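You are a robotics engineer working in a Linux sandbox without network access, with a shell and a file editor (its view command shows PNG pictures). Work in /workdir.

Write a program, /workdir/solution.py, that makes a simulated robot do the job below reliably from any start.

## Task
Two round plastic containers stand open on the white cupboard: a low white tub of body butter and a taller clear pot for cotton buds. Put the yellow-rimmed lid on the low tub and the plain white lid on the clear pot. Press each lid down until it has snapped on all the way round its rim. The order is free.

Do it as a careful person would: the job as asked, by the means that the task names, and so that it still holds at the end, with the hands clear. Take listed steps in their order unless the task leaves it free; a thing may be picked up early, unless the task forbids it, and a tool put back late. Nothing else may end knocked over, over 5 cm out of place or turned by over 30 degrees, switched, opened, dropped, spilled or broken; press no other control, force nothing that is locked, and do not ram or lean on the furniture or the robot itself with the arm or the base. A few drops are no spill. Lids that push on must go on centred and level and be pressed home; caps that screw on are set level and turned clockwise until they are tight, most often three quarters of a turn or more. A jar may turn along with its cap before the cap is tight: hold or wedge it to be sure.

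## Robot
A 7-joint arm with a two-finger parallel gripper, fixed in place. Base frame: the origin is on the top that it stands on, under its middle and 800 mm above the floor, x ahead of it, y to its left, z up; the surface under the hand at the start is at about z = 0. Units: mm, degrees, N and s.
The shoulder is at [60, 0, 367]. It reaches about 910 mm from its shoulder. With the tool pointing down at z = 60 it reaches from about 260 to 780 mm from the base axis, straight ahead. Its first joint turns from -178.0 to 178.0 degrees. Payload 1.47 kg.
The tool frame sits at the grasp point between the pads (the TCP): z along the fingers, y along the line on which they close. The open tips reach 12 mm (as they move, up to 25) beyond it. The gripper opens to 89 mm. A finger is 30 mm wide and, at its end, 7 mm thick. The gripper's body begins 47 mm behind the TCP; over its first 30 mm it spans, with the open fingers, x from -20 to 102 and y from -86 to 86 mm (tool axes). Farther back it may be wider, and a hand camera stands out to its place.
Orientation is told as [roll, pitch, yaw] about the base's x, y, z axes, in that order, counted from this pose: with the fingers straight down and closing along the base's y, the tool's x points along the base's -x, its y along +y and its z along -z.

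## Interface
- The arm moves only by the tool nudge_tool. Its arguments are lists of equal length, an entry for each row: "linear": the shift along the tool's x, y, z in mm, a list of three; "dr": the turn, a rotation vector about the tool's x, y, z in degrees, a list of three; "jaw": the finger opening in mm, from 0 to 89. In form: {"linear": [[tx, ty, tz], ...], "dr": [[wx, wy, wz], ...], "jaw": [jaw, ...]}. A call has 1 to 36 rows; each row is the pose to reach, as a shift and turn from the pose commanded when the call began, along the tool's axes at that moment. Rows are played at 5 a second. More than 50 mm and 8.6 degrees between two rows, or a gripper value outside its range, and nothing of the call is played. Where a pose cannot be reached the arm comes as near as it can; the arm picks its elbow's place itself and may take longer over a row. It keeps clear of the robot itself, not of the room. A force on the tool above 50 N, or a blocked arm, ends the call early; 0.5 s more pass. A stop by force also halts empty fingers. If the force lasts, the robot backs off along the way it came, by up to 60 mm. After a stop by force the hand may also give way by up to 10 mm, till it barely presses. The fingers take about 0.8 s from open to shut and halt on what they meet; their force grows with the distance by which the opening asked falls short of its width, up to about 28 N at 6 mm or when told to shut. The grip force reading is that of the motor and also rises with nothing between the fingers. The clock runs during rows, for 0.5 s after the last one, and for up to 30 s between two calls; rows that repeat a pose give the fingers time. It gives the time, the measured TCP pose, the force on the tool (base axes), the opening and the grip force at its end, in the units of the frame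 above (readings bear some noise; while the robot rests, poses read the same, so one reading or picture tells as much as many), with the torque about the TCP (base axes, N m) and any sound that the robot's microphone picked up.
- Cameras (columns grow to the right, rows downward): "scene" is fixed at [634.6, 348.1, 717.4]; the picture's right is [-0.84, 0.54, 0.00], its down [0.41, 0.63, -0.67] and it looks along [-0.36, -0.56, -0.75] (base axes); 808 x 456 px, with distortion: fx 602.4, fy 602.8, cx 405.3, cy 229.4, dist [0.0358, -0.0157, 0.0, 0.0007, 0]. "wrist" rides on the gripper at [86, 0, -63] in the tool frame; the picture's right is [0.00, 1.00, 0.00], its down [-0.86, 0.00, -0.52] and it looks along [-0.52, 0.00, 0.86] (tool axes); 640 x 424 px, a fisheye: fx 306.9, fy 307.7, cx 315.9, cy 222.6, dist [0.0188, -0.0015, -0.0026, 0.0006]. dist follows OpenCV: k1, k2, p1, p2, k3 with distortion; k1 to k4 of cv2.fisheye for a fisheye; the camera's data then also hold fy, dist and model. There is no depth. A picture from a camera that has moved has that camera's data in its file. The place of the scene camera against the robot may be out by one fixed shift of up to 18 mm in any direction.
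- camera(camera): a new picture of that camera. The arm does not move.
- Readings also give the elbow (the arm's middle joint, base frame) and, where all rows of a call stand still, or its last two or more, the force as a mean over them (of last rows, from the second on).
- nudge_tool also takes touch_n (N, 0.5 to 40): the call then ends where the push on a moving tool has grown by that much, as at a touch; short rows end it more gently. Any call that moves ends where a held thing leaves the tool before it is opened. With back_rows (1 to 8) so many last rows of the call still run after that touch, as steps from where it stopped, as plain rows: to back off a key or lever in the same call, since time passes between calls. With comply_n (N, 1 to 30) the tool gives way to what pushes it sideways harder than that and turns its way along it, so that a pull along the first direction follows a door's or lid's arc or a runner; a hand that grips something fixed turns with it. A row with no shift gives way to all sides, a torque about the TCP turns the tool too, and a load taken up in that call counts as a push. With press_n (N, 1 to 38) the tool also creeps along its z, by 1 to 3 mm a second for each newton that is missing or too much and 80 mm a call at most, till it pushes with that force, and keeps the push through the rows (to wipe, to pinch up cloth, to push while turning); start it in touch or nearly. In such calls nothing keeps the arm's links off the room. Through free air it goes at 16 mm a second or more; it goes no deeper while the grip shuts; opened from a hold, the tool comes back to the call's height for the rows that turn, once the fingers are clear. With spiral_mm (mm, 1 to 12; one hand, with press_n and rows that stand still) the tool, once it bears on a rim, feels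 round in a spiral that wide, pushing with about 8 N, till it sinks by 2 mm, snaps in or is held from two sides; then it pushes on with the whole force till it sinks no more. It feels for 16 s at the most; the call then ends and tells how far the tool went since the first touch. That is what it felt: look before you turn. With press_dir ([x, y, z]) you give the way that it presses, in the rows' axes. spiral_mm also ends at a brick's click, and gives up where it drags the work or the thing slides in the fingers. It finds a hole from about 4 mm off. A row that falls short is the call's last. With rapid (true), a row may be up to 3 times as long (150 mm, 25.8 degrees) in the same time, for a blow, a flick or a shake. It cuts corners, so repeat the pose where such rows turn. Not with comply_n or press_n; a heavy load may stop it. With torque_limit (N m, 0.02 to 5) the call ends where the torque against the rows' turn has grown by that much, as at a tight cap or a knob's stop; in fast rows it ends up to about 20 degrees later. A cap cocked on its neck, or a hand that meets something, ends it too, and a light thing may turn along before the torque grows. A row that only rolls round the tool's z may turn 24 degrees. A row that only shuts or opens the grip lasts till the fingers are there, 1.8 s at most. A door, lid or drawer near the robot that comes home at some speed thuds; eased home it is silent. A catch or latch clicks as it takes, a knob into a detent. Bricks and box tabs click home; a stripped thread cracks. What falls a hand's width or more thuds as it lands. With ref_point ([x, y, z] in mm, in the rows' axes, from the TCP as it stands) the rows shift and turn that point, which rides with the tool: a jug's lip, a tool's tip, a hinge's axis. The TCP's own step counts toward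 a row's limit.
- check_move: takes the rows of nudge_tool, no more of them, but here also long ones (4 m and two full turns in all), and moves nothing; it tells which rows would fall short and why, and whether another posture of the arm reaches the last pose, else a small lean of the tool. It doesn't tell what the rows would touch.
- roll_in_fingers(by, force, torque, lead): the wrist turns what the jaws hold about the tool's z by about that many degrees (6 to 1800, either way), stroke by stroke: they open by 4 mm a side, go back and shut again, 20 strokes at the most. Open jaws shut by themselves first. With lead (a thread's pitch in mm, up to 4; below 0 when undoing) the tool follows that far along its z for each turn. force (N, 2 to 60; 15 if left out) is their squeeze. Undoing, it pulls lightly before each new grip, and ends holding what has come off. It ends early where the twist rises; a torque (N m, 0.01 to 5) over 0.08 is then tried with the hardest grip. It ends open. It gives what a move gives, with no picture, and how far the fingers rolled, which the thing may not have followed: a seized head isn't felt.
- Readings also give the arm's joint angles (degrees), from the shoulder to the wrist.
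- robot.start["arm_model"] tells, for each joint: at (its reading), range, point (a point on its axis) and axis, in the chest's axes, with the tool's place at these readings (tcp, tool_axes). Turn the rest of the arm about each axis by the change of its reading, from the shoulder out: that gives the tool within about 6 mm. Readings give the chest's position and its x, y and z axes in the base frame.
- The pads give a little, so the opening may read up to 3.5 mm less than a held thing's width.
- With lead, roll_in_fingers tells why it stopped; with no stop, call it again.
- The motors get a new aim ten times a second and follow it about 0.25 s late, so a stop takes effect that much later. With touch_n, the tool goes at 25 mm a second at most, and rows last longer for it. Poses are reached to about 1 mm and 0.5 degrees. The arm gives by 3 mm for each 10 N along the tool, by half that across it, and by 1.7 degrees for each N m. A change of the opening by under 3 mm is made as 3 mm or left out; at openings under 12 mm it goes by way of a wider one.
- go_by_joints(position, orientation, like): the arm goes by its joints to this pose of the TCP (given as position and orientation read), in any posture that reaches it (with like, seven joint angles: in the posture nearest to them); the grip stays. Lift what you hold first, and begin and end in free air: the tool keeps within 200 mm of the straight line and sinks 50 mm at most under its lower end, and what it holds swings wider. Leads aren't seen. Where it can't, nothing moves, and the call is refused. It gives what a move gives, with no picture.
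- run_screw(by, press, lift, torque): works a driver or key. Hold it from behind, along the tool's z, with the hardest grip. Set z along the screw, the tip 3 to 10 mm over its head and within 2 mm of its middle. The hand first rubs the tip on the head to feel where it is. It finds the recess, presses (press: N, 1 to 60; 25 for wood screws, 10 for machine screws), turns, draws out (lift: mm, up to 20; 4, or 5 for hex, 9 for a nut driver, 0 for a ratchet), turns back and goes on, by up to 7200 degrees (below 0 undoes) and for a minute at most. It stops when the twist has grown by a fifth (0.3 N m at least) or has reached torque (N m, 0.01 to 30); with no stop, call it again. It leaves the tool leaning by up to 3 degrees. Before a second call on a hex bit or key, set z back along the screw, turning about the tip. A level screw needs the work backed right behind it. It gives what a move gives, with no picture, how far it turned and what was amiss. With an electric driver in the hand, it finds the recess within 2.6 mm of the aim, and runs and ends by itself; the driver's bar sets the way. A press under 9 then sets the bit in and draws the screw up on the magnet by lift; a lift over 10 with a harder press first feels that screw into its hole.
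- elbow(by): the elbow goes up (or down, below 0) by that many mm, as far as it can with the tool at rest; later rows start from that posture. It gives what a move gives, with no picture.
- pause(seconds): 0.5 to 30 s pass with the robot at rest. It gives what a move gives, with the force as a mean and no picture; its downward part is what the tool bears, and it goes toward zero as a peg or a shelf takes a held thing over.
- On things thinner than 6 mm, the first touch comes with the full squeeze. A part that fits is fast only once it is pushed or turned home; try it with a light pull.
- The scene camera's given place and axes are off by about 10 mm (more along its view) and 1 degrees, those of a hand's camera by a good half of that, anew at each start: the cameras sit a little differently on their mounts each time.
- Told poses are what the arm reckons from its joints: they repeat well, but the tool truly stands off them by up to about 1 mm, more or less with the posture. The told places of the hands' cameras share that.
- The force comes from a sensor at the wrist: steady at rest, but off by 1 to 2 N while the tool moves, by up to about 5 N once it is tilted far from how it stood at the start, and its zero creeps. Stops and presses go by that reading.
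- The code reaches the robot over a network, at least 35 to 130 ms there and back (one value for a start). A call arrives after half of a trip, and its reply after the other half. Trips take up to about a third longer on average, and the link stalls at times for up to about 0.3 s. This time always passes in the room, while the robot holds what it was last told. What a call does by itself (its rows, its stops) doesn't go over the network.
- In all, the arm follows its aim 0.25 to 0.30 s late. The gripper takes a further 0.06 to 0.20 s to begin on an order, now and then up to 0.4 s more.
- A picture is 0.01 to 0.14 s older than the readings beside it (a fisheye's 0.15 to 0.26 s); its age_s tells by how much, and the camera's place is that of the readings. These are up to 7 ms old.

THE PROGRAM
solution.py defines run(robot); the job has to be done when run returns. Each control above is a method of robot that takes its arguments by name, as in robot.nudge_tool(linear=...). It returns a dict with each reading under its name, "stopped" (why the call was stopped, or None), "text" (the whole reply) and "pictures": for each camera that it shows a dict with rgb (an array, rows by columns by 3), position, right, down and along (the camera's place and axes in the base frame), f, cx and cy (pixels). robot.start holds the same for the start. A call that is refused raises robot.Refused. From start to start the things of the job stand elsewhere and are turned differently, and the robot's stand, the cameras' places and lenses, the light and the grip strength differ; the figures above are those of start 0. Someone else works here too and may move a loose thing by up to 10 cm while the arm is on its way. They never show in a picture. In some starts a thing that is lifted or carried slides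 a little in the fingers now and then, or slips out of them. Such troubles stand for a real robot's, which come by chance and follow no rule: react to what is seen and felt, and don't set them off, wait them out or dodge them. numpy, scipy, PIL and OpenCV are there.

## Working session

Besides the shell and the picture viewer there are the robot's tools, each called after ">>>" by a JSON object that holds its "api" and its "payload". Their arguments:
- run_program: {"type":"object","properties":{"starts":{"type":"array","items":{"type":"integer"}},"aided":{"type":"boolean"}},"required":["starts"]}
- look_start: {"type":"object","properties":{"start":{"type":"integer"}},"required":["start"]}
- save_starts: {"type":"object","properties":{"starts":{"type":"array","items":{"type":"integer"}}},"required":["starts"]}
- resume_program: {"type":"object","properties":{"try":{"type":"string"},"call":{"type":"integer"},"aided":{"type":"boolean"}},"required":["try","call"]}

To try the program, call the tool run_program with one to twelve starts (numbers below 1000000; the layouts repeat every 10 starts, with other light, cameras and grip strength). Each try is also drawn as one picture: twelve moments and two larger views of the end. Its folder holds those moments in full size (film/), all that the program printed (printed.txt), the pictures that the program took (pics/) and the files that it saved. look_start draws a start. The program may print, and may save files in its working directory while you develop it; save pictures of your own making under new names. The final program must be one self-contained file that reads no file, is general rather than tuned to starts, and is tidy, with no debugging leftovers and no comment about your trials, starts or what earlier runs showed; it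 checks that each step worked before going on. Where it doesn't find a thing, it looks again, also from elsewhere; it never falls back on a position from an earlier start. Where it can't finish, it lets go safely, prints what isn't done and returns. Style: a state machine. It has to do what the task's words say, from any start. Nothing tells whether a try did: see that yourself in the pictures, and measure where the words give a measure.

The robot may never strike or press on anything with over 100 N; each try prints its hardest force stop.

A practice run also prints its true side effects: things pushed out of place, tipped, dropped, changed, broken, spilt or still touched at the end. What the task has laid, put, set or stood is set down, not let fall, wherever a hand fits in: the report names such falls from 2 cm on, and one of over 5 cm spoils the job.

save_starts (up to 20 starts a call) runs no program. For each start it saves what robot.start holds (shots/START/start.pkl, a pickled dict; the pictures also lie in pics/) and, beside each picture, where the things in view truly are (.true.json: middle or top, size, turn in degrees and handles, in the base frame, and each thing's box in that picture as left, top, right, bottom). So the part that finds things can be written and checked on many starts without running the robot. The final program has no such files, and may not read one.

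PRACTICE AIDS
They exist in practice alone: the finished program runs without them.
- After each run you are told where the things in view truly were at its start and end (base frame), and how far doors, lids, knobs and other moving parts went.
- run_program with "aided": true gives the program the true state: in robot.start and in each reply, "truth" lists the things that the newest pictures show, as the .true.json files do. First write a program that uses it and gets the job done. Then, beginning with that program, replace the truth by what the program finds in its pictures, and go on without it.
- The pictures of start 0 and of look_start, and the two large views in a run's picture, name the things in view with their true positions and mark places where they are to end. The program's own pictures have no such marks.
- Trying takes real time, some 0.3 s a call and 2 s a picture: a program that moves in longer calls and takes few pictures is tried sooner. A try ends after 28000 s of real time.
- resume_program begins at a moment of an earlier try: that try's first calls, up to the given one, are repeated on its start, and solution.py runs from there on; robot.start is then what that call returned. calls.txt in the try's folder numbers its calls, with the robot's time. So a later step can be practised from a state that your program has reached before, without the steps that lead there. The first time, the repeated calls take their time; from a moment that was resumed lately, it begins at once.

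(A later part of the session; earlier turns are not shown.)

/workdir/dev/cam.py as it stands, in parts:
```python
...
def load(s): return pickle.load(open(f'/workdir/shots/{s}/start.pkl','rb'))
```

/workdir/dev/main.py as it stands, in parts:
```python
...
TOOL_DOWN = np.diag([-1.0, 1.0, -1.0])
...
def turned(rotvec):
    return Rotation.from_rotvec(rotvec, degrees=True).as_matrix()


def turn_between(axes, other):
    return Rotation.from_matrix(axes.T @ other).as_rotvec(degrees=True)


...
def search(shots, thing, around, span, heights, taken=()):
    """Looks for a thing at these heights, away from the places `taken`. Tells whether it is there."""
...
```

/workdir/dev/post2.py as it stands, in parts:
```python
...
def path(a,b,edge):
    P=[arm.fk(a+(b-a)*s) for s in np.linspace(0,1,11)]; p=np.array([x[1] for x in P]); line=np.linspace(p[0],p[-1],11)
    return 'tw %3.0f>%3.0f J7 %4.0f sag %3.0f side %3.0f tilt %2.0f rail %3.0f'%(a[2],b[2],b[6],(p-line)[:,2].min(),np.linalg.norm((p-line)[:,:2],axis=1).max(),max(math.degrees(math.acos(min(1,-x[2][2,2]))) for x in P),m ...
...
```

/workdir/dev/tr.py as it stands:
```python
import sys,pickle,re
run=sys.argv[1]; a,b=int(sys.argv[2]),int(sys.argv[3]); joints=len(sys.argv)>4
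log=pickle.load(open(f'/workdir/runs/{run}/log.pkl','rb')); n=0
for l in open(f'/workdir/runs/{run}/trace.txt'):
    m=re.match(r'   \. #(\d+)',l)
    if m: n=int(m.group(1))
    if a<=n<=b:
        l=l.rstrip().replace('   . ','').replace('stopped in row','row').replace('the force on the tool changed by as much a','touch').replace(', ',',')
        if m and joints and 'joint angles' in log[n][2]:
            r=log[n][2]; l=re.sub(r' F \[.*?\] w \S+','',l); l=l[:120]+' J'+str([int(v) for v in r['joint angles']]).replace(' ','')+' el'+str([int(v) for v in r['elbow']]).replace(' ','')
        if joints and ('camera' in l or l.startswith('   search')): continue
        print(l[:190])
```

>>> {"api": "run_program", "payload": {"starts": [2,3,4,5,6,8,9,10,14,17], "aided": true}}

```text
start 2: the program ran to its end; ended at 294 s after 173 calls; force stops 0; side effects: none; picture: runs/018_start2/film.png
truly, at the start (base frame, mm): body butter jar middle [525.0, -106.0, 25.0], turned -108.0 degrees; cotton bud pot middle [545.0, -7.0, 46.0], turned -81.0 degrees; cotton bud middle [549.0, -30.0, 40.0], turned 9.0 degrees; cotton bud middle [535.0, -27.0, 40.0], turned -27.0 degrees; cotton bud middle [561.0, -23.0, 40.0], turned 45.0 degrees; cotton bud middle [525.0, -17.0, 40.0], turned -63.0 degrees; cotton bud middle [568.0, -10.0, 40.0], turned 81.0 degrees; cotton bud middle [522.0, -4.0, 40.0], turned -99.0 degrees; cotton bud middle [565.0, 3.0, 40.0], turned 117.0 degrees; cotton bud middle [529.0, 9.0, 40.0], turned -135.0 degrees; cotton bud middle [555.0, 13.0, 40.0], turned 153.0 degrees; cotton bud middle [541.0, 16.0, 40.0], turned -171.0 degrees; cotton bud pot cap middle [400.0, 0.0, 6.0], turned -180.0 degrees; lid middle [400.0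, -150.0, 5.0], turned -180.0 degrees; oil warmer switch middle [874.0, -48.0, -10.0], turned to -12.0 degrees (shut -12.0, open 12.0)
truly, at the end (base frame, mm): body butter jar middle [525.0, -109.0, 25.0], turned -107.0 degrees; cotton bud pot middle [547.0, -18.0, 46.0], turned -82.0 degrees; cotton bud pot cap middle [547.0, -18.0, 88.0], turned -174.0 degrees; cotton bud middle [530.0, -2.0, 39.0], turned -136.0 degrees; cotton bud middle [524.0, -14.0, 39.0], turned -100.0 degrees; cotton bud middle [542.0, 5.0, 39.0], turned -172.0 degrees; cotton bud middle [525.0, -25.0, 39.0], turned -65.0 degrees; cotton bud middle [558.0, 2.0, 39.0], turned 151.0 degrees; cotton bud middle [535.0, -37.0, 39.0], turned -29.0 degrees; cotton bud middle [568.0, -10.0, 39.0], turned 115.0 degrees; cotton bud middle [552.0, -40.0, 39.0], turned 8.0 degrees; cotton bud middle [568.0, -24.0, 39.0], turned 79.0 degrees; cotton bud middle [564.0, -32.0, 39.0], turned 44.0 degrees; lid middle [525.0, -109.0, 48.0], turned 145.0 degrees; oil warmer switch middle [874.0, -48.0, -10.0], turned to -12.0 degrees (shut -12.0, open 12.0); warming cup middle [897.0, 86.0, -20.0], turned 60.0 degrees
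truly, parts that move: oil warmer switch turns from -12 (shut) to 12 (open) degrees: -12 at the start, -12 to -12 on the way, -12 at the end; left cupboard door turns from 0 (shut) to 108 (open) degrees: 0 at the start, 0 to 0 on the way, 0 at the end
orie surv pick aim seat rele insp pres insp surv pick aim seat rele insp pick aim seat aim seat rele insp pres insp | rail 19 | t 293.7
Done: the yellow-rimmed lid snapped on the low tub.
Done: the white lid snapped on the clear pot.

start 3: the program ran to its end; ended at 266 s after 147 calls; force stops 0; side effects: none; picture: runs/018_start3/film.png
truly, at the start (base frame, mm): body butter jar middle [361.0, -88.0, 25.0], turned -107.0 degrees; cotton bud pot middle [602.0, -115.0, 46.0], turned 93.0 degrees; lid middle [450.0, -150.0, 5.0], turned 180.0 degrees; cotton bud pot cap middle [450.0, 0.0, 6.0], turned 180.0 degrees; cotton bud middle [581.0, -124.0, 40.0], turned -69.0 degrees; cotton bud middle [580.0, -109.0, 40.0], turned -105.0 degrees; cotton bud middle [590.0, -134.0, 40.0], turned -33.0 degrees; cotton bud middle [588.0, -98.0, 40.0], turned -141.0 degrees; cotton bud middle [603.0, -138.0, 40.0], turned 3.0 degrees; cotton bud middle [601.0, -92.0, 40.0], turned -177.0 degrees; cotton bud middle [616.0, -133.0, 40.0], turned 39.0 degrees; cotton bud middle [614.0, -96.0, 40.0], turned 147.0 degrees; cotton bud middle [624.0, -121.0, 40.0], turned 75.0 degrees; cotton bud middle [623.0, -107.0, 40.0], turned 111.0 degrees
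truly, at the end (base frame, mm): body butter jar middle [362.0, -90.0, 25.0], turned -107.0 degrees; cotton bud pot middle [602.0, -122.0, 46.0], turned 91.0 degrees; cotton bud pot cap middle [602.0, -122.0, 88.0], turned -179.0 degrees; cotton bud middle [616.0, -140.0, 40.0], turned 38.0 degrees; cotton bud middle [624.0, -129.0, 40.0], turned 73.0 degrees; cotton bud middle [603.0, -145.0, 40.0], turned 1.0 degrees; cotton bud middle [624.0, -115.0, 40.0], turned 109.0 degrees; cotton bud middle [589.0, -141.0, 40.0], turned -35.0 degrees; cotton bud middle [615.0, -104.0, 40.0], turned 145.0 degrees; cotton bud middle [581.0, -131.0, 39.0], turned -70.0 degrees; cotton bud middle [602.0, -100.0, 39.0], turned -179.0 degrees; cotton bud middle [589.0, -104.0, 39.0], turned -143.0 degrees; lid middle [362.0, -90.0, 48.0], turned -100.0 degrees; oil warmer switch middle [924.0, -48.0, -10.0], turned to -12.0 degrees (shut -12.0, open 12.0); oil warmer plug middle [950.0, -288.0, 65.0], turned 180.0 degrees; oil warmer middle [960.0, -104.0, -30.0], turned 180.0 degrees
truly, parts that move: left cupboard door turns from 0 (shut) to 108 (open) degrees: 0 at the start, 0 to 0 on the way, 0 at the end; oil warmer switch turns from -12 (shut) to 12 (open) degrees: -12 at the start, -12 to -12 on the way, -12 at the end
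orie surv pick aim seat rele insp pres insp surv pick aim seat aim seat rele insp pres insp | rail 55 | t 265.8
Done: the yellow-rimmed lid snapped on the low tub.
Done: the white lid snapped on the clear pot.

start 4: the program ran to its end; ended at 250 s after 135 calls; force stops 0; side effects: none; picture: runs/018_start4/film.png
truly, at the start (base frame, mm): body butter jar middle [583.0, -44.0, 25.0], turned 146.0 degrees; cotton bud pot middle [345.0, -5.0, 46.0], turned 50.0 degrees; cotton bud middle [366.0, -14.0, 40.0], turned 68.0 degrees; cotton bud middle [357.0, -25.0, 40.0], turned 32.0 degrees; cotton bud middle [367.0, 0.0, 40.0], turned 104.0 degrees; cotton bud middle [343.0, -28.0, 40.0], turned -4.0 degrees; cotton bud middle [360.0, 12.0, 40.0], turned 140.0 degrees; cotton bud middle [330.0, -23.0, 40.0], turned -40.0 degrees; cotton bud middle [347.0, 18.0, 40.0], turned 176.0 degrees; cotton bud middle [323.0, -11.0, 40.0], turned -76.0 degrees; cotton bud pot cap middle [450.0, 0.0, 6.0], turned 180.0 degrees; cotton bud middle [333.0, 14.0, 40.0], turned -148.0 degrees; cotton bud middle [324.0, 4.0, 40.0], turned -112.0 degrees; lid middle [450.0, -150.0, 5.0], turned 180.0 degrees
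truly, at the end (base frame, mm): body butter jar middle [584.0, -48.0, 25.0], turned 146.0 degrees; cotton bud pot middle [345.0, -8.0, 46.0], turned 50.0 degrees; cotton bud pot cap middle [345.0, -8.0, 88.0], turned -123.0 degrees; cotton bud middle [357.0, -27.0, 40.0], turned 32.0 degrees; cotton bud middle [366.0, -17.0, 40.0], turned 68.0 degrees; cotton bud middle [324.0, 1.0, 40.0], turned -112.0 degrees; cotton bud middle [367.0, -2.0, 40.0], turned 104.0 degrees; cotton bud middle [359.0, 10.0, 40.0], turned 140.0 degrees; cotton bud middle [347.0, 15.0, 40.0], turned 176.0 degrees; lid middle [584.0, -48.0, 48.0], turned -175.0 degrees
truly, parts that move: oil warmer switch turns from -12 (shut) to 12 (open) degrees: -12 at the start, -12 to -12 on the way, -12 at the end; left cupboard door turns from 0 (shut) to 108 (open) degrees: 0 at the start, 0 to 0 on the way, 0 at the end
orie surv pick aim seat rele insp pres insp surv pick aim seat rele insp pres insp | rail 53 | t 250.1
Done: the yellow-rimmed lid snapped on the low tub.
Done: the white lid snapped on the clear pot.

start 5: the program ran to its end; ended at 237 s after 137 calls; force stops 0; side effects: none; picture: runs/018_start5/film.png
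truly, at the start (base frame, mm): body butter jar middle [552.0, 318.0, 25.0], turned 97.0 degrees; cotton bud pot middle [362.0, 447.0, 46.0], turned 31.0 degrees; cotton bud middle [342.0, 435.0, 40.0], turned -59.0 degrees; cotton bud middle [353.0, 426.0, 40.0], turned -23.0 degrees; cotton bud middle [339.0, 449.0, 40.0], turned -95.0 degrees; cotton bud middle [367.0, 425.0, 40.0], turned 13.0 degrees; cotton bud pot cap middle [318.0, 318.0, 6.0], turned -135.0 degrees; cotton bud middle [345.0, 462.0, 40.0], turned -131.0 degrees; cotton bud middle [379.0, 432.0, 40.0], turned 49.0 degrees; cotton bud middle [357.0, 469.0, 40.0], turned -167.0 degrees; cotton bud middle [385.0, 445.0, 40.0], turned 85.0 degrees; cotton bud middle [371.0, 468.0, 40.0], turned 157.0 degrees; cotton bud middle [381.0, 459.0, 40.0], turned 121.0 degrees; lid middle [424.0, 212.0, 5.0], turned -135.0 degrees
truly, at the end (base frame, mm): body butter jar middle [557.0, 317.0, 25.0], turned 97.0 degrees; cotton bud pot middle [365.0, 446.0, 46.0], turned 31.0 degrees; cotton bud pot cap middle [365.0, 446.0, 88.0], turned -125.0 degrees; cotton bud middle [381.0, 430.0, 40.0], turned 49.0 degrees; cotton bud middle [384.0, 458.0, 40.0], turned 121.0 degrees; cotton bud middle [373.0, 467.0, 40.0], turned 157.0 degrees; cotton bud middle [342.0, 448.0, 40.0], turned -95.0 degrees; cotton bud middle [359.0, 468.0, 40.0], turned -167.0 degrees; cotton bud middle [347.0, 461.0, 40.0], turned -131.0 degrees; lid middle [557.0, 317.0, 48.0], turned -135.0 degrees; hair oil bottle middle [495.0, 778.0, 4.0], turned -135.0 degrees; oil warmer switch middle [687.0, 620.0, -10.0], turned to -12.0 degrees (shut -12.0, open 12.0); warming cup middle [609.0, 731.0, -20.0], turned 105.0 degrees
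truly, parts that move: oil warmer switch turns from -12 (shut) to 12 (open) degrees: -12 at the start, -12 to -12 on the way, -12 at the end; left cupboard door turns from 0 (shut) to 108 (open) degrees: 0 at the start, 0 to 0 on the way, 0 at the end
orie surv pick aim seat rele insp pres insp surv pick aim seat rele insp pres insp | rail 46 | t 236.9
Done: the yellow-rimmed lid snapped on the low tub.
Done: the white lid snapped on the clear pot.

start 6: the program ran to its end; ended at 241 s after 136 calls; force stops 0; side effects: none; picture: runs/018_start6/film.png
truly, at the start (base frame, mm): body butter jar middle [619.0, 102.0, 25.0], turned -78.0 degrees; cotton bud pot middle [644.0, 2.0, 46.0], turned 122.0 degrees; cotton bud pot cap middle [450.0, 50.0, 6.0], turned 180.0 degrees; lid middle [450.0, -100.0, 5.0], turned 180.0 degrees; cotton bud middle [622.0, -4.0, 40.0], turned -76.0 degrees; cotton bud middle [623.0, 10.0, 40.0], turned -112.0 degrees; cotton bud middle [629.0, -16.0, 40.0], turned -40.0 degrees; cotton bud middle [632.0, 21.0, 40.0], turned -148.0 degrees; cotton bud middle [642.0, -21.0, 40.0], turned -4.0 degrees; cotton bud middle [646.0, 25.0, 40.0], turned 176.0 degrees; cotton bud middle [656.0, -18.0, 40.0], turned 32.0 degrees; cotton bud middle [659.0, 19.0, 40.0], turned 140.0 degrees; cotton bud middle [665.0, -7.0, 40.0], turned 68.0 degrees; cotton bud middle [666.0, 7.0, 40.0], turned 104.0 degrees
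truly, at the end (base frame, mm): body butter jar middle [621.0, 100.0, 25.0], turned -78.0 degrees; cotton bud pot middle [646.0, -2.0, 46.0], turned 123.0 degrees; cotton bud pot cap middle [646.0, -2.0, 88.0], turned 180.0 degrees; cotton bud middle [625.0, 6.0, 40.0], turned -111.0 degrees; cotton bud middle [624.0, -8.0, 40.0], turned -75.0 degrees; cotton bud middle [634.0, 17.0, 40.0], turned -147.0 degrees; cotton bud middle [631.0, -20.0, 40.0], turned -40.0 degrees; cotton bud middle [647.0, 20.0, 40.0], turned 177.0 degrees; cotton bud middle [645.0, -25.0, 40.0], turned -3.0 degrees; cotton bud middle [661.0, 15.0, 40.0], turned 141.0 degrees; cotton bud middle [659.0, -21.0, 40.0], turned 33.0 degrees; cotton bud middle [668.0, 3.0, 40.0], turned 105.0 degrees; lid middle [621.0, 100.0, 48.0], turned 179.0 degrees; oil warmer switch middle [924.0, 2.0, -10.0], turned to -12.0 degrees (shut -12.0, open 12.0); warming cup middle [947.0, 136.0, -20.0], turned 60.0 degrees; oil warmer middle [960.0, -54.0, -30.0], turned 180.0 degrees
truly, parts that move: oil warmer switch turns from -12 (shut) to 12 (open) degrees: -12 at the start, -12 to -12 on the way, -12 at the end; left cupboard door turns from 0 (shut) to 108 (open) degrees: 0 at the start, 0 to 0 on the way, 0 at the end
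orie surv pick aim seat rele insp pres insp surv pick aim seat rele insp pres insp | rail 57 | t 241.1
Done: the yellow-rimmed lid snapped on the low tub.
Done: the white lid snapped on the clear pot.

start 8: the program ran to its end; ended at 239 s after 137 calls; force stops 0; side effects: none; picture: runs/018_start8/film.png
truly, at the start (base frame, mm): body butter jar middle [579.0, -166.0, 25.0], turned 102.0 degrees; cotton bud pot middle [496.0, 62.0, 46.0], turned -95.0 degrees; cotton bud middle [474.0, 57.0, 40.0], turned -77.0 degrees; cotton bud middle [475.0, 71.0, 40.0], turned -113.0 degrees; cotton bud middle [481.0, 44.0, 40.0], turned -41.0 degrees; cotton bud middle [484.0, 81.0, 40.0], turned -149.0 degrees; cotton bud middle [494.0, 39.0, 40.0], turned -5.0 degrees; cotton bud middle [498.0, 85.0, 40.0], turned 175.0 degrees; cotton bud middle [508.0, 42.0, 40.0], turned 31.0 degrees; cotton bud middle [511.0, 79.0, 40.0], turned 139.0 degrees; cotton bud middle [517.0, 53.0, 40.0], turned 67.0 degrees; cotton bud middle [518.0, 67.0, 40.0], turned 103.0 degrees; cotton bud pot cap middle [400.0, 0.0, 6.0], turned 180.0 degrees; lid middle [400.0, -150.0, 5.0], turned 180.0 degrees
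truly, at the end (base frame, mm): body butter jar middle [580.0, -170.0, 25.0], turned 101.0 degrees; cotton bud pot middle [497.0, 59.0, 46.0], turned -94.0 degrees; cotton bud pot cap middle [497.0, 59.0, 88.0], turned -165.0 degrees; cotton bud middle [485.0, 78.0, 40.0], turned -148.0 degrees; cotton bud middle [519.0, 64.0, 40.0], turned 104.0 degrees; cotton bud middle [509.0, 39.0, 40.0], turned 32.0 degrees; lid middle [580.0, -170.0, 48.0], turned -175.0 degrees; hair oil bottle middle [850.0, 200.0, 4.0], turned 180.0 degrees; oil warmer switch middle [874.0, -48.0, -10.0], turned to -12.0 degrees (shut -12.0, open 12.0); warming cup middle [897.0, 86.0, -20.0], turned 60.0 degrees
truly, parts that move: oil warmer switch turns from -12 (shut) to 12 (open) degrees: -12 at the start, -12 to -12 on the way, -12 at the end; left cupboard door turns from 0 (shut) to 108 (open) degrees: 0 at the start, 0 to 0 on the way, 0 at the end
orie surv pick aim seat rele insp pres insp surv pick aim seat rele insp pres insp | rail 23 | t 238.6
Done: the yellow-rimmed lid snapped on the low tub.
Done: the white lid snapped on the clear pot.

start 9: the program ran to its end; ended at 242 s after 137 calls; force stops 0; side effects: none; picture: runs/018_start9/film.png
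truly, at the start (base frame, mm): body butter jar middle [548.0, -118.0, 25.0], turned 174.0 degrees; cotton bud pot middle [507.0, 31.0, 46.0], turned 85.0 degrees; lid middle [400.0, -150.0, 5.0], turned 180.0 degrees; cotton bud pot cap middle [400.0, 0.0, 6.0], turned 180.0 degrees; cotton bud middle [492.0, 14.0, 40.0], turned -41.0 degrees; cotton bud middle [505.0, 8.0, 40.0], turned -5.0 degrees; cotton bud middle [485.0, 26.0, 40.0], turned -77.0 degrees; cotton bud middle [519.0, 11.0, 40.0], turned 31.0 degrees; cotton bud middle [486.0, 40.0, 40.0], turned -113.0 degrees; cotton bud middle [528.0, 22.0, 40.0], turned 67.0 degrees; cotton bud middle [495.0, 50.0, 40.0], turned -149.0 degrees; cotton bud middle [529.0, 36.0, 40.0], turned 103.0 degrees; cotton bud middle [509.0, 54.0, 40.0], turned 175.0 degrees; cotton bud middle [522.0, 48.0, 40.0], turned 139.0 degrees
truly, at the end (base frame, mm): body butter jar middle [547.0, -122.0, 25.0], turned 173.0 degrees; cotton bud pot middle [508.0, 28.0, 46.0], turned 87.0 degrees; cotton bud pot cap middle [508.0, 28.0, 88.0], turned -144.0 degrees; cotton bud middle [509.0, 50.0, 40.0], turned 177.0 degrees; cotton bud middle [487.0, 36.0, 40.0], turned -111.0 degrees; cotton bud middle [522.0, 45.0, 40.0], turned 141.0 degrees; cotton bud middle [530.0, 33.0, 40.0], turned 104.0 degrees; cotton bud middle [494.0, 10.0, 40.0], turned -39.0 degrees; cotton bud middle [529.0, 19.0, 40.0], turned 69.0 degrees; cotton bud middle [520.0, 8.0, 40.0], turned 33.0 degrees; lid middle [547.0, -122.0, 48.0], turned 165.0 degrees; oil warmer switch middle [874.0, -48.0, -10.0], turned to -12.0 degrees (shut -12.0, open 12.0); hair oil bottle middle [850.0, 200.0, 4.0], turned 180.0 degrees; warming cup middle [897.0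, 86.0, -20.0], turned 60.0 degrees
truly, parts that move: oil warmer switch turns from -12 (shut) to 12 (open) degrees: -12 at the start, -12 to -12 on the way, -12 at the end; left cupboard door turns from 0 (shut) to 108 (open) degrees: 0 at the start, 0 to 0 on the way, 0 at the end
orie surv pick aim seat rele insp pres insp surv pick aim seat rele insp pres insp | rail 21 | t 242.2
Done: the yellow-rimmed lid snapped on the low tub.
Done: the white lid snapped on the clear pot.

start 10: the program ran to its end; ended at 249 s after 137 calls; force stops 0; side effects: none; picture: runs/018_start10/film.png
truly, at the start (base frame, mm): body butter jar middle [288.0, -161.0, 25.0], turned 89.0 degrees; cotton bud pot middle [579.0, -121.0, 46.0], turned -78.0 degrees; cotton bud pot cap middle [400.0, 0.0, 6.0], turned 180.0 degrees; cotton bud middle [574.0, -99.0, 40.0], turned -168.0 degrees; cotton bud middle [562.0, -106.0, 40.0], turned -132.0 degrees; cotton bud middle [588.0, -100.0, 40.0], turned 156.0 degrees; hair oil bottle cap middle [850.0, 200.0, 52.0], turned 180.0 degrees; cotton bud middle [556.0, -119.0, 40.0], turned -96.0 degrees; cotton bud middle [599.0, -110.0, 40.0], turned 120.0 degrees
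truly, at the end (base frame, mm): body butter jar middle [289.0, -165.0, 25.0], turned 89.0 degrees; cotton bud pot middle [579.0, -125.0, 46.0], turned -77.0 degrees; cotton bud pot cap middle [579.0, -125.0, 88.0], turned -180.0 degrees; cotton bud middle [574.0, -102.0, 40.0], turned -167.0 degrees; cotton bud middle [588.0, -104.0, 40.0], turned 157.0 degrees; lid middle [289.0, -165.0, 48.0], turned -138.0 degrees; oil warmer switch middle [874.0, -48.0, -10.0], turned to -12.0 degrees (shut -12.0, open 12.0); oil warmer plug middle [900.0, -288.0, 65.0], turned 180.0 degrees; oil warmer middle [910.0, -104.0, -30.0], turned 180.0 degrees; oil warmer cord middle [903.0, -250.0, -25.0]; warming cup middle [897.0, 86.0, -20.0], turned 60.0 degrees
truly, parts that move: left cupboard door turns from 0 (shut) to 108 (open) degrees: 0 at the start, 0 to 0 on the way, 0 at the end; oil warmer switch turns from -12 (shut) to 12 (open) degrees: -12 at the start, -12 to -12 on the way, -12 at the end
orie surv pick aim seat rele insp pres insp surv pick aim seat rele insp pres insp | rail 23 | t 249.1
Done: the yellow-rimmed lid snapped on the low tub.
Done: the white lid snapped on the clear pot.

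start 14: the program ran to its end; ended at 250 s after 136 calls; force stops 0; side effects: none; picture: runs/018_start14/film.png
truly, at the start (base frame, mm): body butter jar middle [583.0, -44.0, 25.0], turned 146.0 degrees; cotton bud pot middle [345.0, -5.0, 46.0], turned 50.0 degrees; cotton bud middle [343.0, -28.0, 40.0], turned -4.0 degrees; cotton bud middle [357.0, -24.0, 40.0], turned 32.0 degrees; cotton bud middle [330.0, -22.0, 40.0], turned -40.0 degrees; cotton bud middle [366.0, -14.0, 40.0], turned 68.0 degrees; cotton bud middle [323.0, -10.0, 40.0], turned -76.0 degrees; lid middle [450.0, -150.0, 5.0], turned -180.0 degrees; cotton bud middle [367.0, 0.0, 40.0], turned 104.0 degrees; cotton bud middle [324.0, 4.0, 40.0], turned -112.0 degrees; cotton bud middle [360.0, 12.0, 40.0], turned 140.0 degrees; cotton bud middle [333.0, 14.0, 40.0], turned -148.0 degrees; cotton bud middle [347.0, 18.0, 40.0], turned 176.0 degrees; cotton bud pot cap middle [450.0, 0.0, 6.0], turned -180.0 degrees
truly, at the end (base frame, mm): body butter jar middle [585.0, -47.0, 25.0], turned 146.0 degrees; cotton bud pot middle [345.0, -9.0, 46.0], turned 49.0 degrees; cotton bud pot cap middle [345.0, -9.0, 88.0], turned -125.0 degrees; cotton bud middle [359.0, 9.0, 39.0], turned 139.0 degrees; cotton bud middle [347.0, 14.0, 40.0], turned 175.0 degrees; cotton bud middle [367.0, -3.0, 39.0], turned 103.0 degrees; cotton bud middle [335.0, 11.0, 39.0], turned -149.0 degrees; cotton bud middle [366.0, -19.0, 39.0], turned 67.0 degrees; cotton bud middle [325.0, 1.0, 40.0], turned -113.0 degrees; cotton bud middle [357.0, -29.0, 40.0], turned 31.0 degrees; cotton bud middle [333.0, -28.0, 39.0], turned -41.0 degrees; lid middle [585.0, -47.0, 48.0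], turned -180.0 degrees
truly, parts that move: oil warmer switch turns from -12 (shut) to 12 (open) degrees: -12 at the start, -12 to -12 on the way, -12 at the end; left cupboard door turns from 0 (shut) to 108 (open) degrees: 0 at the start, 0 to 0 on the way, 0 at the end
orie surv pick aim seat rele insp pres insp surv pick aim seat rele insp pres insp | rail 56 | t 250.2
Done: the yellow-rimmed lid snapped on the low tub.
Done: the white lid snapped on the clear pot.

start 17: the program ran to its end; ended at 255 s after 137 calls; force stops 0; side effects: none; picture: runs/018_start17/film.png
truly, at the start (base frame, mm): body butter jar middle [585.0, -226.0, 25.0], turned -44.0 degrees; cotton bud pot middle [612.0, 69.0, 46.0], turned 24.0 degrees; lid middle [450.0, -150.0, 5.0], turned -180.0 degrees; cotton bud pot cap middle [450.0, 0.0, 6.0], turned -180.0 degrees; cotton bud middle [601.0, 49.0, 40.0], turned -30.0 degrees; cotton bud middle [591.0, 60.0, 40.0], turned -66.0 degrees; cotton bud middle [614.0, 46.0, 40.0], turned 6.0 degrees; cotton bud middle [590.0, 74.0, 40.0], turned -102.0 degrees; cotton bud middle [627.0, 52.0, 40.0], turned 42.0 degrees; cotton bud middle [597.0, 86.0, 40.0], turned -138.0 degrees
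truly, at the end (base frame, mm): body butter jar middle [585.0, -229.0, 25.0], turned -44.0 degrees; cotton bud pot middle [613.0, 66.0, 46.0], turned 23.0 degrees; cotton bud pot cap middle [613.0, 66.0, 88.0], turned -177.0 degrees; cotton bud middle [591.0, 71.0, 40.0], turned -103.0 degrees; cotton bud middle [592.0, 57.0, 40.0], turned -67.0 degrees; cotton bud middle [598.0, 83.0, 40.0], turned -139.0 degrees; cotton bud middle [602.0, 46.0, 40.0], turned -31.0 degrees; cotton bud middle [611.0, 89.0, 40.0], turned -175.0 degrees; cotton bud middle [616.0, 43.0, 40.0], turned 5.0 degrees; cotton bud middle [625.0, 86.0, 40.0], turned 149.0 degrees; cotton bud middle [628.0, 49.0, 40.0], turned 41.0 degrees; cotton bud middle [634.0, 75.0, 40.0], turned 113.0 degrees; cotton bud middle [636.0, 61.0, 40.0], turned 77.0 degrees; lid middle [585.0, -229.0, 48.0], turned -175.0 degrees; hair oil bottle middle [900.0, 200.0, 4.0], turned -180.0 degrees; warming cup middle [947.0, 86.0, -20.0], turned 60.0 degrees
truly, parts that move: left cupboard door turns from 0 (shut) to 108 (open) degrees: 0 at the start, 0 to 0 on the way, 0 at the end; oil warmer switch turns from -12 (shut) to 12 (open) degrees: -12 at the start, -12 to -12 on the way, -12 at the end
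orie surv pick aim seat rele insp pres insp surv pick aim seat rele insp pres insp | rail 54 | t 255.0
Done: the yellow-rimmed lid snapped on the low tub.
Done: the white lid snapped on the clear pot.
```

```bash
cd /workdir; python3 dev/tr.py 018_start2 82 130 | grep -v roomiest | cut -c1-140; echo; python3 dev/tr.py 018_start3 86 106 | grep -v roomiest| cut -c1-140; python3 dev/tr.py 018_start2 12 22 j | grep '^#'
```

```text
#82 travel    t147 [399.5,0.1,170.0] [0.0,0.1,-93.7] F [-0.2,-0.1,0.1] w 88.9   tw2 rail132
#83 camera jar[525,-109,25]/0 pot[545,-7,46]/0 cap[400,0,6]/0 lid[525,-109,48]/0
   locate white lid [399.4   0.3   0. ] sup 0.85
#84 descend   t153 [400.0,-0.6,41.9] [0.1,-0.2,-94.0] F [-0.1,-0.2,0.0] w 88.9   tw0 rail101
#85 camera jar[525,-109,25]/0 pot[545,-7,46]/0 cap[400,0,6]/0 lid[525,-109,48]/0
   locate white lid [399.1  -0.1   0. ] sup 0.79
   calibrate [4.05,2.16,-8.0,-0.3,-0.56,0.01]
   locate white lid [398.7  -0.3   0. ] sup 0.62
#86 descend   t156 [398.4,-0.2,20.0] [0.1,-0.2,-94.0] F [0.1,-0.0,0.1] w 88.9   tw-0 rail96
#87 set_jaw   t157 [398.4,-0.2,20.1] [0.1,-0.2,-94.0] F [0.0,-0.0,0.4] w 73.5   tw-0 rail96
#88 rise      t158 [398.8,-0.1,31.7] [0.1,-0.2,-94.0] F [-0.1,-0.1,-0.0] w 73.5   tw0 rail98
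STATE aim
#89 travel    t161 [398.4,0.5,145.1] [0.1,-0.2,-94.0] F [-0.1,-0.2,-0.1] w 73.5   tw4 rail128
#90 swing_to  t162 [544.3,-7.2,144.7] [-0.2,-0.1,-89.1] F [0.1,-0.2,-0.3] w 73.5   tw1 rail106
#91 travel    t164 [543.7,-6.1,145.6] [0.3,0.0,-89.1] F [0.0,0.1,-0.2] w 73.5   tw1 rail107
#92 camera jar[525,-109,25]/0 pot[545,-7,46]/0 cap[544,-6,132]/0 lid[525,-109,48]/0
   see_held_lid True grip [ 0.5 -0.5 19.   0.  -0.5] at [543.3  -5.6 126.6] tilt 0.5 sup 0.87
   locate clear pot [544.4  -6.6   0. ] sup 0.84
#93 descend   t165 [545.7,-8.0,138.0] [0.1,0.7,-88.8] F [-0.0,-0.1,-0.2] w 73.5   tw1 rail103
#94 camera jar[525,-109,25]/0 pot[545,-7,46]/0 cap[546,-7,124]/1 lid[525,-109,48]/0
   see_held_lid True grip [ 1.1 -0.6 18.7 -0.  -0.3] at [545.1  -6.7 119.3] tilt 0.5 sup 0.87
   locate clear pot [544.3  -6.4   0. ] sup 0.85
STATE seat
#95 descend   t168 [543.9,0.6,124.5] [-0.3,-11.8,-88.7] F [-0.2,-0.4,-0.5] w 73.5   tw-6 rail127
#96 seat      t170 [545.2,-4.8,112.8] [0.1,-11.7,-89.4] F [-0.3,0.2,-0.2] w 73.5   tw-7 rail124
#97 seat      t172 [544.9,-11.3,105.3] [-0.1,0.3,-88.8] F [-0.2,0.0,0.0] w 73.5   tw3 rail92
#98 feel_down t175 [545.3,-11.7,103.0] [-0.1,0.2,-88.8] F [-0.2,-0.1,0.5] w 73.5 STOP row 7: touch  tw3 rail91
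#99 camera jar[525,-109,25]/0 pot[545,-11,46]/0 cap[545,-11,89]/0 lid[525,-109,48]/0
   see_held_lid True grip [ 1.7 -0.1 18.5  0.2 -0.1] at [545.1 -10.   84.5] tilt 0.3 sup 0.84
STATE release
#100 set_jaw   t176 [545.4,-11.7,102.9] [-0.1,0.2,-88.8] F [-0.0,-0.1,0.2] w 88.9   tw3 rail91
STATE inspect
#101 travel    t178 [545.2,-11.1,144.8] [-0.1,0.2,-88.8] F [-0.3,-0.2,-0.0] w 88.9   tw3 rail101
#102 swing_to  t179 [545.0,-9.8,186.1] [-0.1,0.2,-88.8] F [-0.2,0.1,-0.2] w 88.9   tw-0 rail115
#103 travel    t180 [545.5,-10.1,186.4] [0.0,-0.3,-89.3] F [0.0,-0.1,-0.1] w 88.9   tw-1 rail115
#104 camera jar[525,-109,25]/0 pot[545,-11,46]/0 cap[546,-11,89]/0 lid[525,-109,48]/0
#105 descend   t183 [544.7,-9.8,156.1] [-0.1,0.2,-88.8] F [-0.0,-0.1,0.1] w 88.9   tw-0 rail109
#106 camera jar[525,-109,25]/0 pot[545,-11,46]/0 cap[546,-11,89]/0 lid[525,-109,48]/0
   search white lid [545.  -10.6  83. ] sup 0.71
   locate_freely white lid [545.  -10.9  81.5] tilt 9.8 sup 0.81
STATE pick
#107 swing_to  t184 [545.2,-10.9,170.1] [0.0,0.2,-88.8] F [0.2,0.0,-0.2] w 88.9   tw-0 rail111
#108 travel    t186 [545.1,-10.9,170.0] [0.0,-0.3,-89.3] F [0.1,0.1,-0.2] w 88.9   tw-0 rail112
#109 camera jar[525,-109,25]/0 pot[545,-11,46]/0 cap[546,-11,89]/0 lid[525,-109,48]/0
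   locate white lid [544.9 -10.9  81.5] sup 0.85
#110 descend   t189 [544.2,-10.6,122.9] [-0.1,0.2,-88.8] F [-0.0,0.2,0.2] w 88.9   tw0 rail101
#111 camera jar[525,-109,25]/0 pot[545,-11,46]/0 cap[546,-11,89]/0 lid[525,-109,48]/0
   locate white lid [544.7 -10.8  81.5] sup 0.54
#112 descend   t191 [545.3,-10.7,101.2] [0.0,-0.3,-89.3] F [-0.1,0.2,-0.1] w 88.9   tw-0 rail98
#113 set_jaw   t192 [545.3,-10.7,101.3] [0.0,-0.3,-89.3] F [-0.1,0.1,0.2] w 73.5   tw-0 rail98
#114 rise      t194 [545.1,-11.0,113.7] [0.0,-0.3,-89.3] F [-0.3,-0.0,-0.1] w 73.5   tw-0 rail100
STATE aim
#115 travel    t195 [544.8,-10.7,144.9] [0.0,-0.3,-89.3] F [-0.3,0.0,-0.2] w 73.5   tw0 rail106
#116 swing_to  t196 [545.8,-10.8,144.8] [0.0,-0.3,-89.3] F [-0.1,0.0,-0.3] w 73.5   tw0 rail106
#117 travel    t197 [545.7,-10.9,144.6] [-0.1,0.2,-88.8] F [-0.2,0.1,-0.3] w 73.5   tw0 rail105
#118 camera jar[525,-109,25]/0 pot[545,-11,46]/0 cap[546,-11,132]/1 lid[525,-109,48]/0
   see_held_lid True grip [ 0.3 -0.2 17.4  0.  -0. ] at [545.5 -10.5 127.2] tilt 0.2 sup 0.89
   locate clear pot [544.9 -10.4   0. ] sup 0.90
#119 descend   t199 [545.1,-10.7,137.3] [-0.1,0.2,-88.8] F [-0.1,0.1,-0.0] w 73.5   tw0 rail103
#120 camera jar[525,-109,25]/0 pot[545,-11,46]/0 cap[545,-11,125]/1 lid[525,-109,48]/0
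   see_held_lid True grip [ 0.2 -0.5 17.3  0.  -0.1] at [544.6 -10.4 120. ] tilt 0.2 sup 0.89
   locate clear pot [544.7 -10.3   0. ] sup 0.88
STATE seat
#121 descend   t201 [545.0,-3.3,123.6] [0.4,-11.8,-89.1] F [-0.1,-0.3,-0.1] w 73.5   tw-7 rail127
#122 seat      t204 [544.8,-8.2,111.1] [-0.1,-11.9,-89.0] F [-0.1,0.1,-0.1] w 73.5   tw-7 rail124
#123 seat      t206 [545.9,-12.0,108.2] [-0.1,-3.7,-89.0] F [-0.5,0.2,0.8] w 73.5 STOP row 8: touch  tw-1 rail102
#124 camera jar[525,-109,25]/0 pot[546,-14,46]/1 cap[546,-13,96]/3 lid[525,-109,48]/0
   see_held_lid True grip [ 0.3 -0.3 17.4  0.  -0.1] at [545.6 -12.8  90.8] tilt 3.8 sup 0.88
#125 rise      t208 [545.7,-12.1,137.4] [0.0,-3.7,-89.0] F [-0.3,-0.1,0.0] w 73.5   tw-0 rail108
STATE aim
#126 travel    t209 [545.7,-11.8,145.2] [0.0,-3.7,-89.0] F [-0.3,0.0,-0.2] w 73.5   tw-0 rail109
#127 swing_to  t210 [544.7,-10.7,144.7] [0.1,0.2,-89.0] F [0.1,-0.2,-0.2] w 73.5   tw2 rail103
#128 travel    t211 [544.9,-10.8,144.8] [0.1,0.2,-89.0] F [0.1,-0.1,-0.1] w 73.5   tw2 rail103
#129 camera jar[525,-109,25]/0 pot[546,-13,46]/0 cap[545,-11,132]/1 lid[525,-109,48]/0
   see_held_lid True grip [ 0.4 -0.5 17.3  0.  -0.1] at [544.4 -10.4 127.5] tilt 0.1 sup 0.89
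   locate clear pot [544.9 -12.8   0. ] sup 0.89
#130 descend   t213 [545.8,-13.2,137.3] [0.2,0.2,-89.0] F [-0.0,-0.1,0.1] w 73.5   tw2 rail100

#86 descend   t158 [451.4,-0.9,19.9] [0.1,0.2,-88.6] F [-0.1,-0.1,-0.1] w 88.9   tw1 rail94
#87 set_jaw   t159 [451.4,-1.0,20.0] [0.1,0.2,-88.6] F [-0.1,-0.1,0.3] w 73.7   tw1 rail94
#88 rise      t161 [450.9,-0.8,31.9] [0.1,0.2,-88.6] F [-0.2,-0.1,-0.2] w 73.7   tw1 rail96
STATE aim
#89 travel    t163 [451.1,-1.0,144.6] [0.1,0.2,-88.6] F [-0.3,0.1,-0.1] w 73.7   tw2 rail123
#90 swing_to  t165 [603.7,-116.3,144.6] [0.0,-0.1,-88.4] F [-0.1,-0.3,-0.2] w 73.7   tw-16 rail92
#91 travel    t166 [604.1,-116.0,145.9] [0.0,-0.1,-88.4] F [-0.1,-0.0,-0.3] w 73.7   tw-16 rail92
#92 camera jar[362,-90,25]/0 pot[602,-115,46]/0 cap[604,-115,132]/0 lid[362,-90,48]/0
   see_held_lid True grip [ 1.   1.7 19.   0.2 -0.7] at [ 605.8 -115.   126.9] tilt 0.9 sup 0.88
   locate clear pot [ 603.6 -115.     0. ] sup 0.88
#93 descend   t168 [601.4,-116.0,137.4] [0.2,0.9,-88.9] F [-0.0,-0.1,-0.5] w 73.7   tw-15 rail89
#94 camera jar[362,-90,25]/0 pot[602,-115,46]/0 cap[601,-115,123]/1 lid[362,-90,48]/0
   see_held_lid True grip [ 1.2  2.  18.5  0.1 -0.7] at [ 603.5 -114.5  118.9] tilt 0.3 sup 0.85
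   locate clear pot [ 603.8 -115.2    0. ] sup 0.82
STATE seat
#95 descend   t170 [602.2,-108.9,125.4] [0.1,-11.3,-88.3] F [-0.0,-0.5,-0.2] w 73.7   tw-23 rail121
#96 seat      t173 [601.2,-114.4,111.8] [0.1,-11.3,-88.3] F [0.3,-0.2,0.0] w 73.7   tw-22 rail116
#97 seat      t175 [602.5,-117.2,110.5] [0.0,-2.6,-88.8] F [-0.1,0.4,2.3] w 73.7 STOP row 7: touch  tw-15 rail88
#98 camera jar[362,-90,25]/0 pot[602,-119,46]/0 cap[602,-117,96]/3 lid[362,-90,48]/0
   see_held_lid True grip [ 1.3  1.8 18.3  0.1 -0.6] at [ 604.2 -116.7   92.1] tilt 3.2 sup 0.89
#99 rise      t177 [601.5,-116.9,139.4] [0.3,-2.3,-88.8] F [-0.1,-0.3,-0.0] w 73.7   tw-15 rail93
STATE aim
#100 travel    t179 [601.7,-116.8,145.2] [0.3,-2.3,-88.8] F [-0.1,-0.3,-0.3] w 73.7   tw-16 rail94
#101 swing_to  t180 [602.5,-116.6,145.3] [0.3,0.7,-88.4] F [-0.2,-0.4,-0.7] w 73.7   tw-17 rail93
#102 travel    t181 [602.4,-116.7,145.2] [0.3,0.7,-88.4] F [-0.2,-0.3,-0.7] w 73.7   tw-17 rail93
#103 camera jar[362,-90,25]/0 pot[601,-119,46]/0 cap[602,-116,131]/0 lid[362,-90,48]/0
   see_held_lid True grip [ 1.3  1.5 18.5  0.  -0.8] at [ 603.9 -115.2  126.8] tilt 0.3 sup 0.86
   locate clear pot [ 602.5 -118.5    0. ] sup 0.85
#104 descend   t183 [600.3,-120.2,136.8] [-0.4,0.6,-88.9] F [-0.1,-0.1,-0.1] w 73.7   tw-17 rail90
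#105 camera jar[362,-90,25]/0 pot[601,-119,46]/0 cap[600,-119,123]/1 lid[362,-90,48]/0
   see_held_lid True grip [ 1.2  1.8 18.4  0.1 -0.8] at [ 601.9 -118.8  118.4] tilt 0.6 sup 0.86
   locate clear pot [ 602.9 -118.7    0. ] sup 0.86
STATE seat
#106 descend   t185 [600.5,-112.8,125.0] [0.4,-11.0,-88.6] F [0.1,-0.3,-0.1] w 73.7   tw-23 rail121
#13 swing_to  t24 [398.8,-150.2,169.9] [-0.2,0.2,-103.9]   tw-14 rail96 J[-9,-1,-14,148,0,33,-99] el[98,-20,662]
#14 travel    t25 [400.0,-149.1,169.6] [0.2,-0.4,-103.9]   tw-14 rail97 J[-9,-1,-14,148,-1,32,-98] el[99,-18,661]
#16 descend   t31 [399.7,-149.5,42.9] [-0.1,0.1,-104.4]   tw-5 rail31 J[-16,23,-5,147,13,9,-109] el[216,-50,615]
#18 descend   t34 [399.6,-150.5,19.3] [-0.1,0.1,-103.9]   tw-3 rail19 J[-18,28,-2,145,13,6,-110] el[235,-61,598]
#19 set_jaw   t35 [399.7,-150.6,19.5] [-0.1,0.1,-103.9]   tw-3 rail19 J[-18,28,-2,145,13,6,-110] el[235,-61,598]
#20 rise      t36 [399.3,-150.2,31.5] [-0.1,0.1,-103.9]   tw-4 rail25 J[-17,25,-3,146,13,7,-109] el[226,-55,608]
#21 travel    t39 [399.1,-150.7,144.7] [-0.1,0.1,-103.9]   tw-12 rail85 J[-11,2,-12,149,1,28,-101] el[121,-23,657]
#22 swing_to  t41 [524.3,-106.3,144.6] [0.1,0.0,-139.0]   tw-15 rail102 J[2,18,-15,127,8,34,-60] el[203,-7,628]
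```

```bash
cd /workdir; cat > dev/acc.py <<'E'
import sys,pickle,re,glob,numpy as np
np.set_printoptions(precision=1,suppress=True,linewidth=170)
for run in sorted(glob.glob(f'/workdir/runs/{sys.argv[1]}_*')):
    L=open(run+'/trace.txt').read().split('\n'); out=[]
    for i,l in enumerate(L):
        if l.startswith('   calibrate') and L[i+1].startswith('   locate'): out.append('\n      cal '+l[13:]+' '+L[i-1][-4:]+'>'+L[i+1][-4:])
        if l.startswith('STATE seat'):
            g=re.search(r'grip \[(.*?)\]',L[i-2]).group(1).split(); out.append('grip '+','.join(g))
    print(run[-8:],' '.join(out))
E
python3 dev/acc.py 018; cat > dev/trk.py <<'E'
import sys,pickle,glob; sys.path.insert(0,'/workdir/dev')
from main import *
np.set_printoptions(precision=2,suppress=True,linewidth=170)
E=[]
for run in sorted(glob.glob('/workdir/runs/018_*')):
    log=pickle.load(open(run+'/log.pkl','rb')); cmd=None; prev=None
    for n,kw,r,who in log:
        if n=='camera': continue
        p=np.array(r['position']); A=Rotation.from_euler('xyz',r['orientation'],degrees=True).as_matrix()@TOOL_DOWN
        if n=='go_by_joints':
            cmd=(np.array(kw['position']),Rotation.from_euler('xyz',kw['orientation'],degrees=True).as_matrix()@TOOL_DOWN) if sys.argv[1]=='c' else (p,A); prev=None; continue
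        if n!='nudge_tool' or r['stopped'] or 'press_n' in kw or cmd is None: cmd=None; prev=None; continue
        cmd=(cmd[0]+cmd[1]@kw['linear'][-1],cmd[1]@turned(kw['dr'][-1])); e=np.r_[p-cmd[0],turn_between(cmd[1],A)]
        E.append((who.split('<')[0],e,prev)); prev=e
for w in sorted({e[0] for e in E}):
    x=np.array([e[1] for e in E if e[0]==w]); print(w,len(x),'mean',x.mean(0),'sd',x.std(0))
P=[(e[1],e[2]) for e in E if e[2] is not None]; a,b=np.array(P).transpose(1,0,2); print('corr',[round(np.corrcoef(a[:,i],b[:,i])[0,1],2) for i in range(6)])
E
python3 dev/trk.py c; python3 dev/trk.py m
```

```text
_start10 
      cal [4.03, -1.35, -7.04, -0.52, 0.73, 0.0] 0.84>0.90 grip 0.,1.,20.7,0.3,-0.2 
      cal [2.93, -0.77, -7.09, -0.49, 0.77, 0.07] 0.66>0.60 grip 1.2,-0.2,17.9,-0.1,0.
_start14 
      cal [-0.69, 0.05, -6.74, -0.39, -0.87, -0.08] 0.90>0.92 grip -0.2,1.1,20.2,-0.1,0.1 
      cal [-1.4, -0.55, -7.15, -0.5, -0.77, 0.02] 0.78>0.75 grip 0.3,0.3,16.5,-0.,-0.6
_start17 
      cal [-2.39, -1.02, 11.0, 0.64, 0.17, -0.19] 0.87>0.89 grip -0.4,1.,20.3,-0.3,-0.3 
      cal [-3.22, -0.88, 10.77, 0.63, 0.28, -0.1] 0.53>0.50 grip 0.8,0.3,16.5,-0.1,-0.3
8_start2 
      cal [4.05, 2.1, -7.34, -0.28, -0.53, 0.04] 0.88>0.90 grip 0.2,-0.6,19.8,-0.1,-0.3 
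      cal [4.05, 2.16, -8.0, -0.3, -0.56, 0.01] 0.79>0.62 grip 1.1,-0.6,18.7,-0.,-0.3 grip 0.2,-0.5,17.3,0.,-0.1 grip 0.3,-0.1,17.6,0.2,-0.2
8_start3 
      cal [-3.63, -0.13, -5.83, -0.49, 0.01, 0.24] 0.88>0.90 grip -0.5,0.9,20.2,0.2,-0.4 
      cal [-2.35, 0.65, -5.9, -0.42, -0.15, 0.2] 0.63>0.51 grip 1.2,2.,18.5,0.1,-0.7 grip 1.2,1.8,18.4,0.1,-0.8
8_start4 
      cal [-1.97, 2.34, 8.29, -0.13, 0.3, 0.03] 0.89>0.90 grip -0.,0.2,20.,-0.1,0.2 
      cal [-2.56, 2.37, 7.98, -0.11, 0.39, 0.09] 0.82>0.85 grip -1.2,-0.4,13.9,-0.1,-0.9
8_start5 
      cal [4.67, -1.78, 13.83, -0.66, 0.6, -0.16] 0.86>0.89 grip 0.1,0.1,19.3,-0.1,-0.4 
      cal [5.51, -1.44, 13.38, -0.66, 0.51, -0.24] 0.76>0.62 grip 1.1,1.2,18.7,-0.2,-0.5
8_start6 
      cal [-2.73, -1.63, -9.32, 0.09, -0.46, -0.03] 0.90>0.91 grip -0.8,0.4,20.6,-0.3,-0.2 
      cal [-3.05, -1.44, -9.69, 0.06, -0.46, 0.08] 0.79>0.65 grip 0.4,0.1,18.8,-0.6,-0.7
8_start8 
      cal [-0.05, 0.69, -10.13, 0.05, -0.02, 0.01] 0.88>0.91 grip -0.2,0.7,20.3,-0.4,-0.1 
      cal [0.36, 0.69, -10.51, 0.04, -0.08, 0.01] 0.82>0.72 grip -0.1,1.,18.9,-0.2,-0.6
8_start9 
      cal [-2.28, 3.75, 0.29, -0.3, -0.29, -0.16] 0.90>0.91 grip -0.6,0.2,19.7,0.,-0.3 
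      cal [-2.7, 3.05, 0.04, -0.42, -0.27, -0.06] 0.71>0.64 grip 0.2,-0.2,18.8,-0.5,-0.4
descend 149 mean [-0.02  0.03 -0.01 -0.   -0.   -0.02] sd [0.27 0.27 0.26 0.14 0.14 0.14]
rise 41 mean [-0.17  0.01 -0.11  0.01 -0.    0.03] sd [0.27 0.25 0.24 0.13 0.14 0.14]
seat 44 mean [ 0.02  0.07 -0.01 -0.05  0.01  0.02] sd [0.31 0.26 0.31 0.12 0.14 0.12]
set_jaw 41 mean [ 0.02 -0.01  0.08  0.03 -0.03 -0.  ] sd [0.25 0.28 0.3  0.13 0.13 0.11]
travel 190 mean [-0.02  0.01 -0.01 -0.02  0.01  0.01] sd [0.34 0.31 0.31 0.15 0.15 0.15]
corr [np.float64(0.17), np.float64(0.21), np.float64(0.06), np.float64(0.43), np.float64(0.43), np.float64(0.47)]
descend 149 mean [ 0.1   0.06  0.15 -0.04  0.01 -0.03] sd [0.51 0.43 0.45 0.21 0.21 0.18]
rise 41 mean [ 0.02  0.    0.08 -0.03  0.01  0.03] sd [0.41 0.37 0.35 0.19 0.22 0.18]
seat 44 mean [ 0.06  0.16  0.21 -0.05  0.03 -0.04] sd [0.63 0.43 0.41 0.16 0.2  0.18]
set_jaw 41 mean [ 0.24  0.    0.23 -0.05 -0.01  0.02] sd [0.47 0.46 0.54 0.22 0.22 0.17]
travel 190 mean [ 0.02  0.04  0.15 -0.03  0.01 -0.01] sd [0.45 0.39 0.43 0.19 0.18 0.18]
corr [np.float64(0.67), np.float64(0.63), np.float64(0.62), np.float64(0.7), np.float64(0.75), np.float64(0.71)]
```

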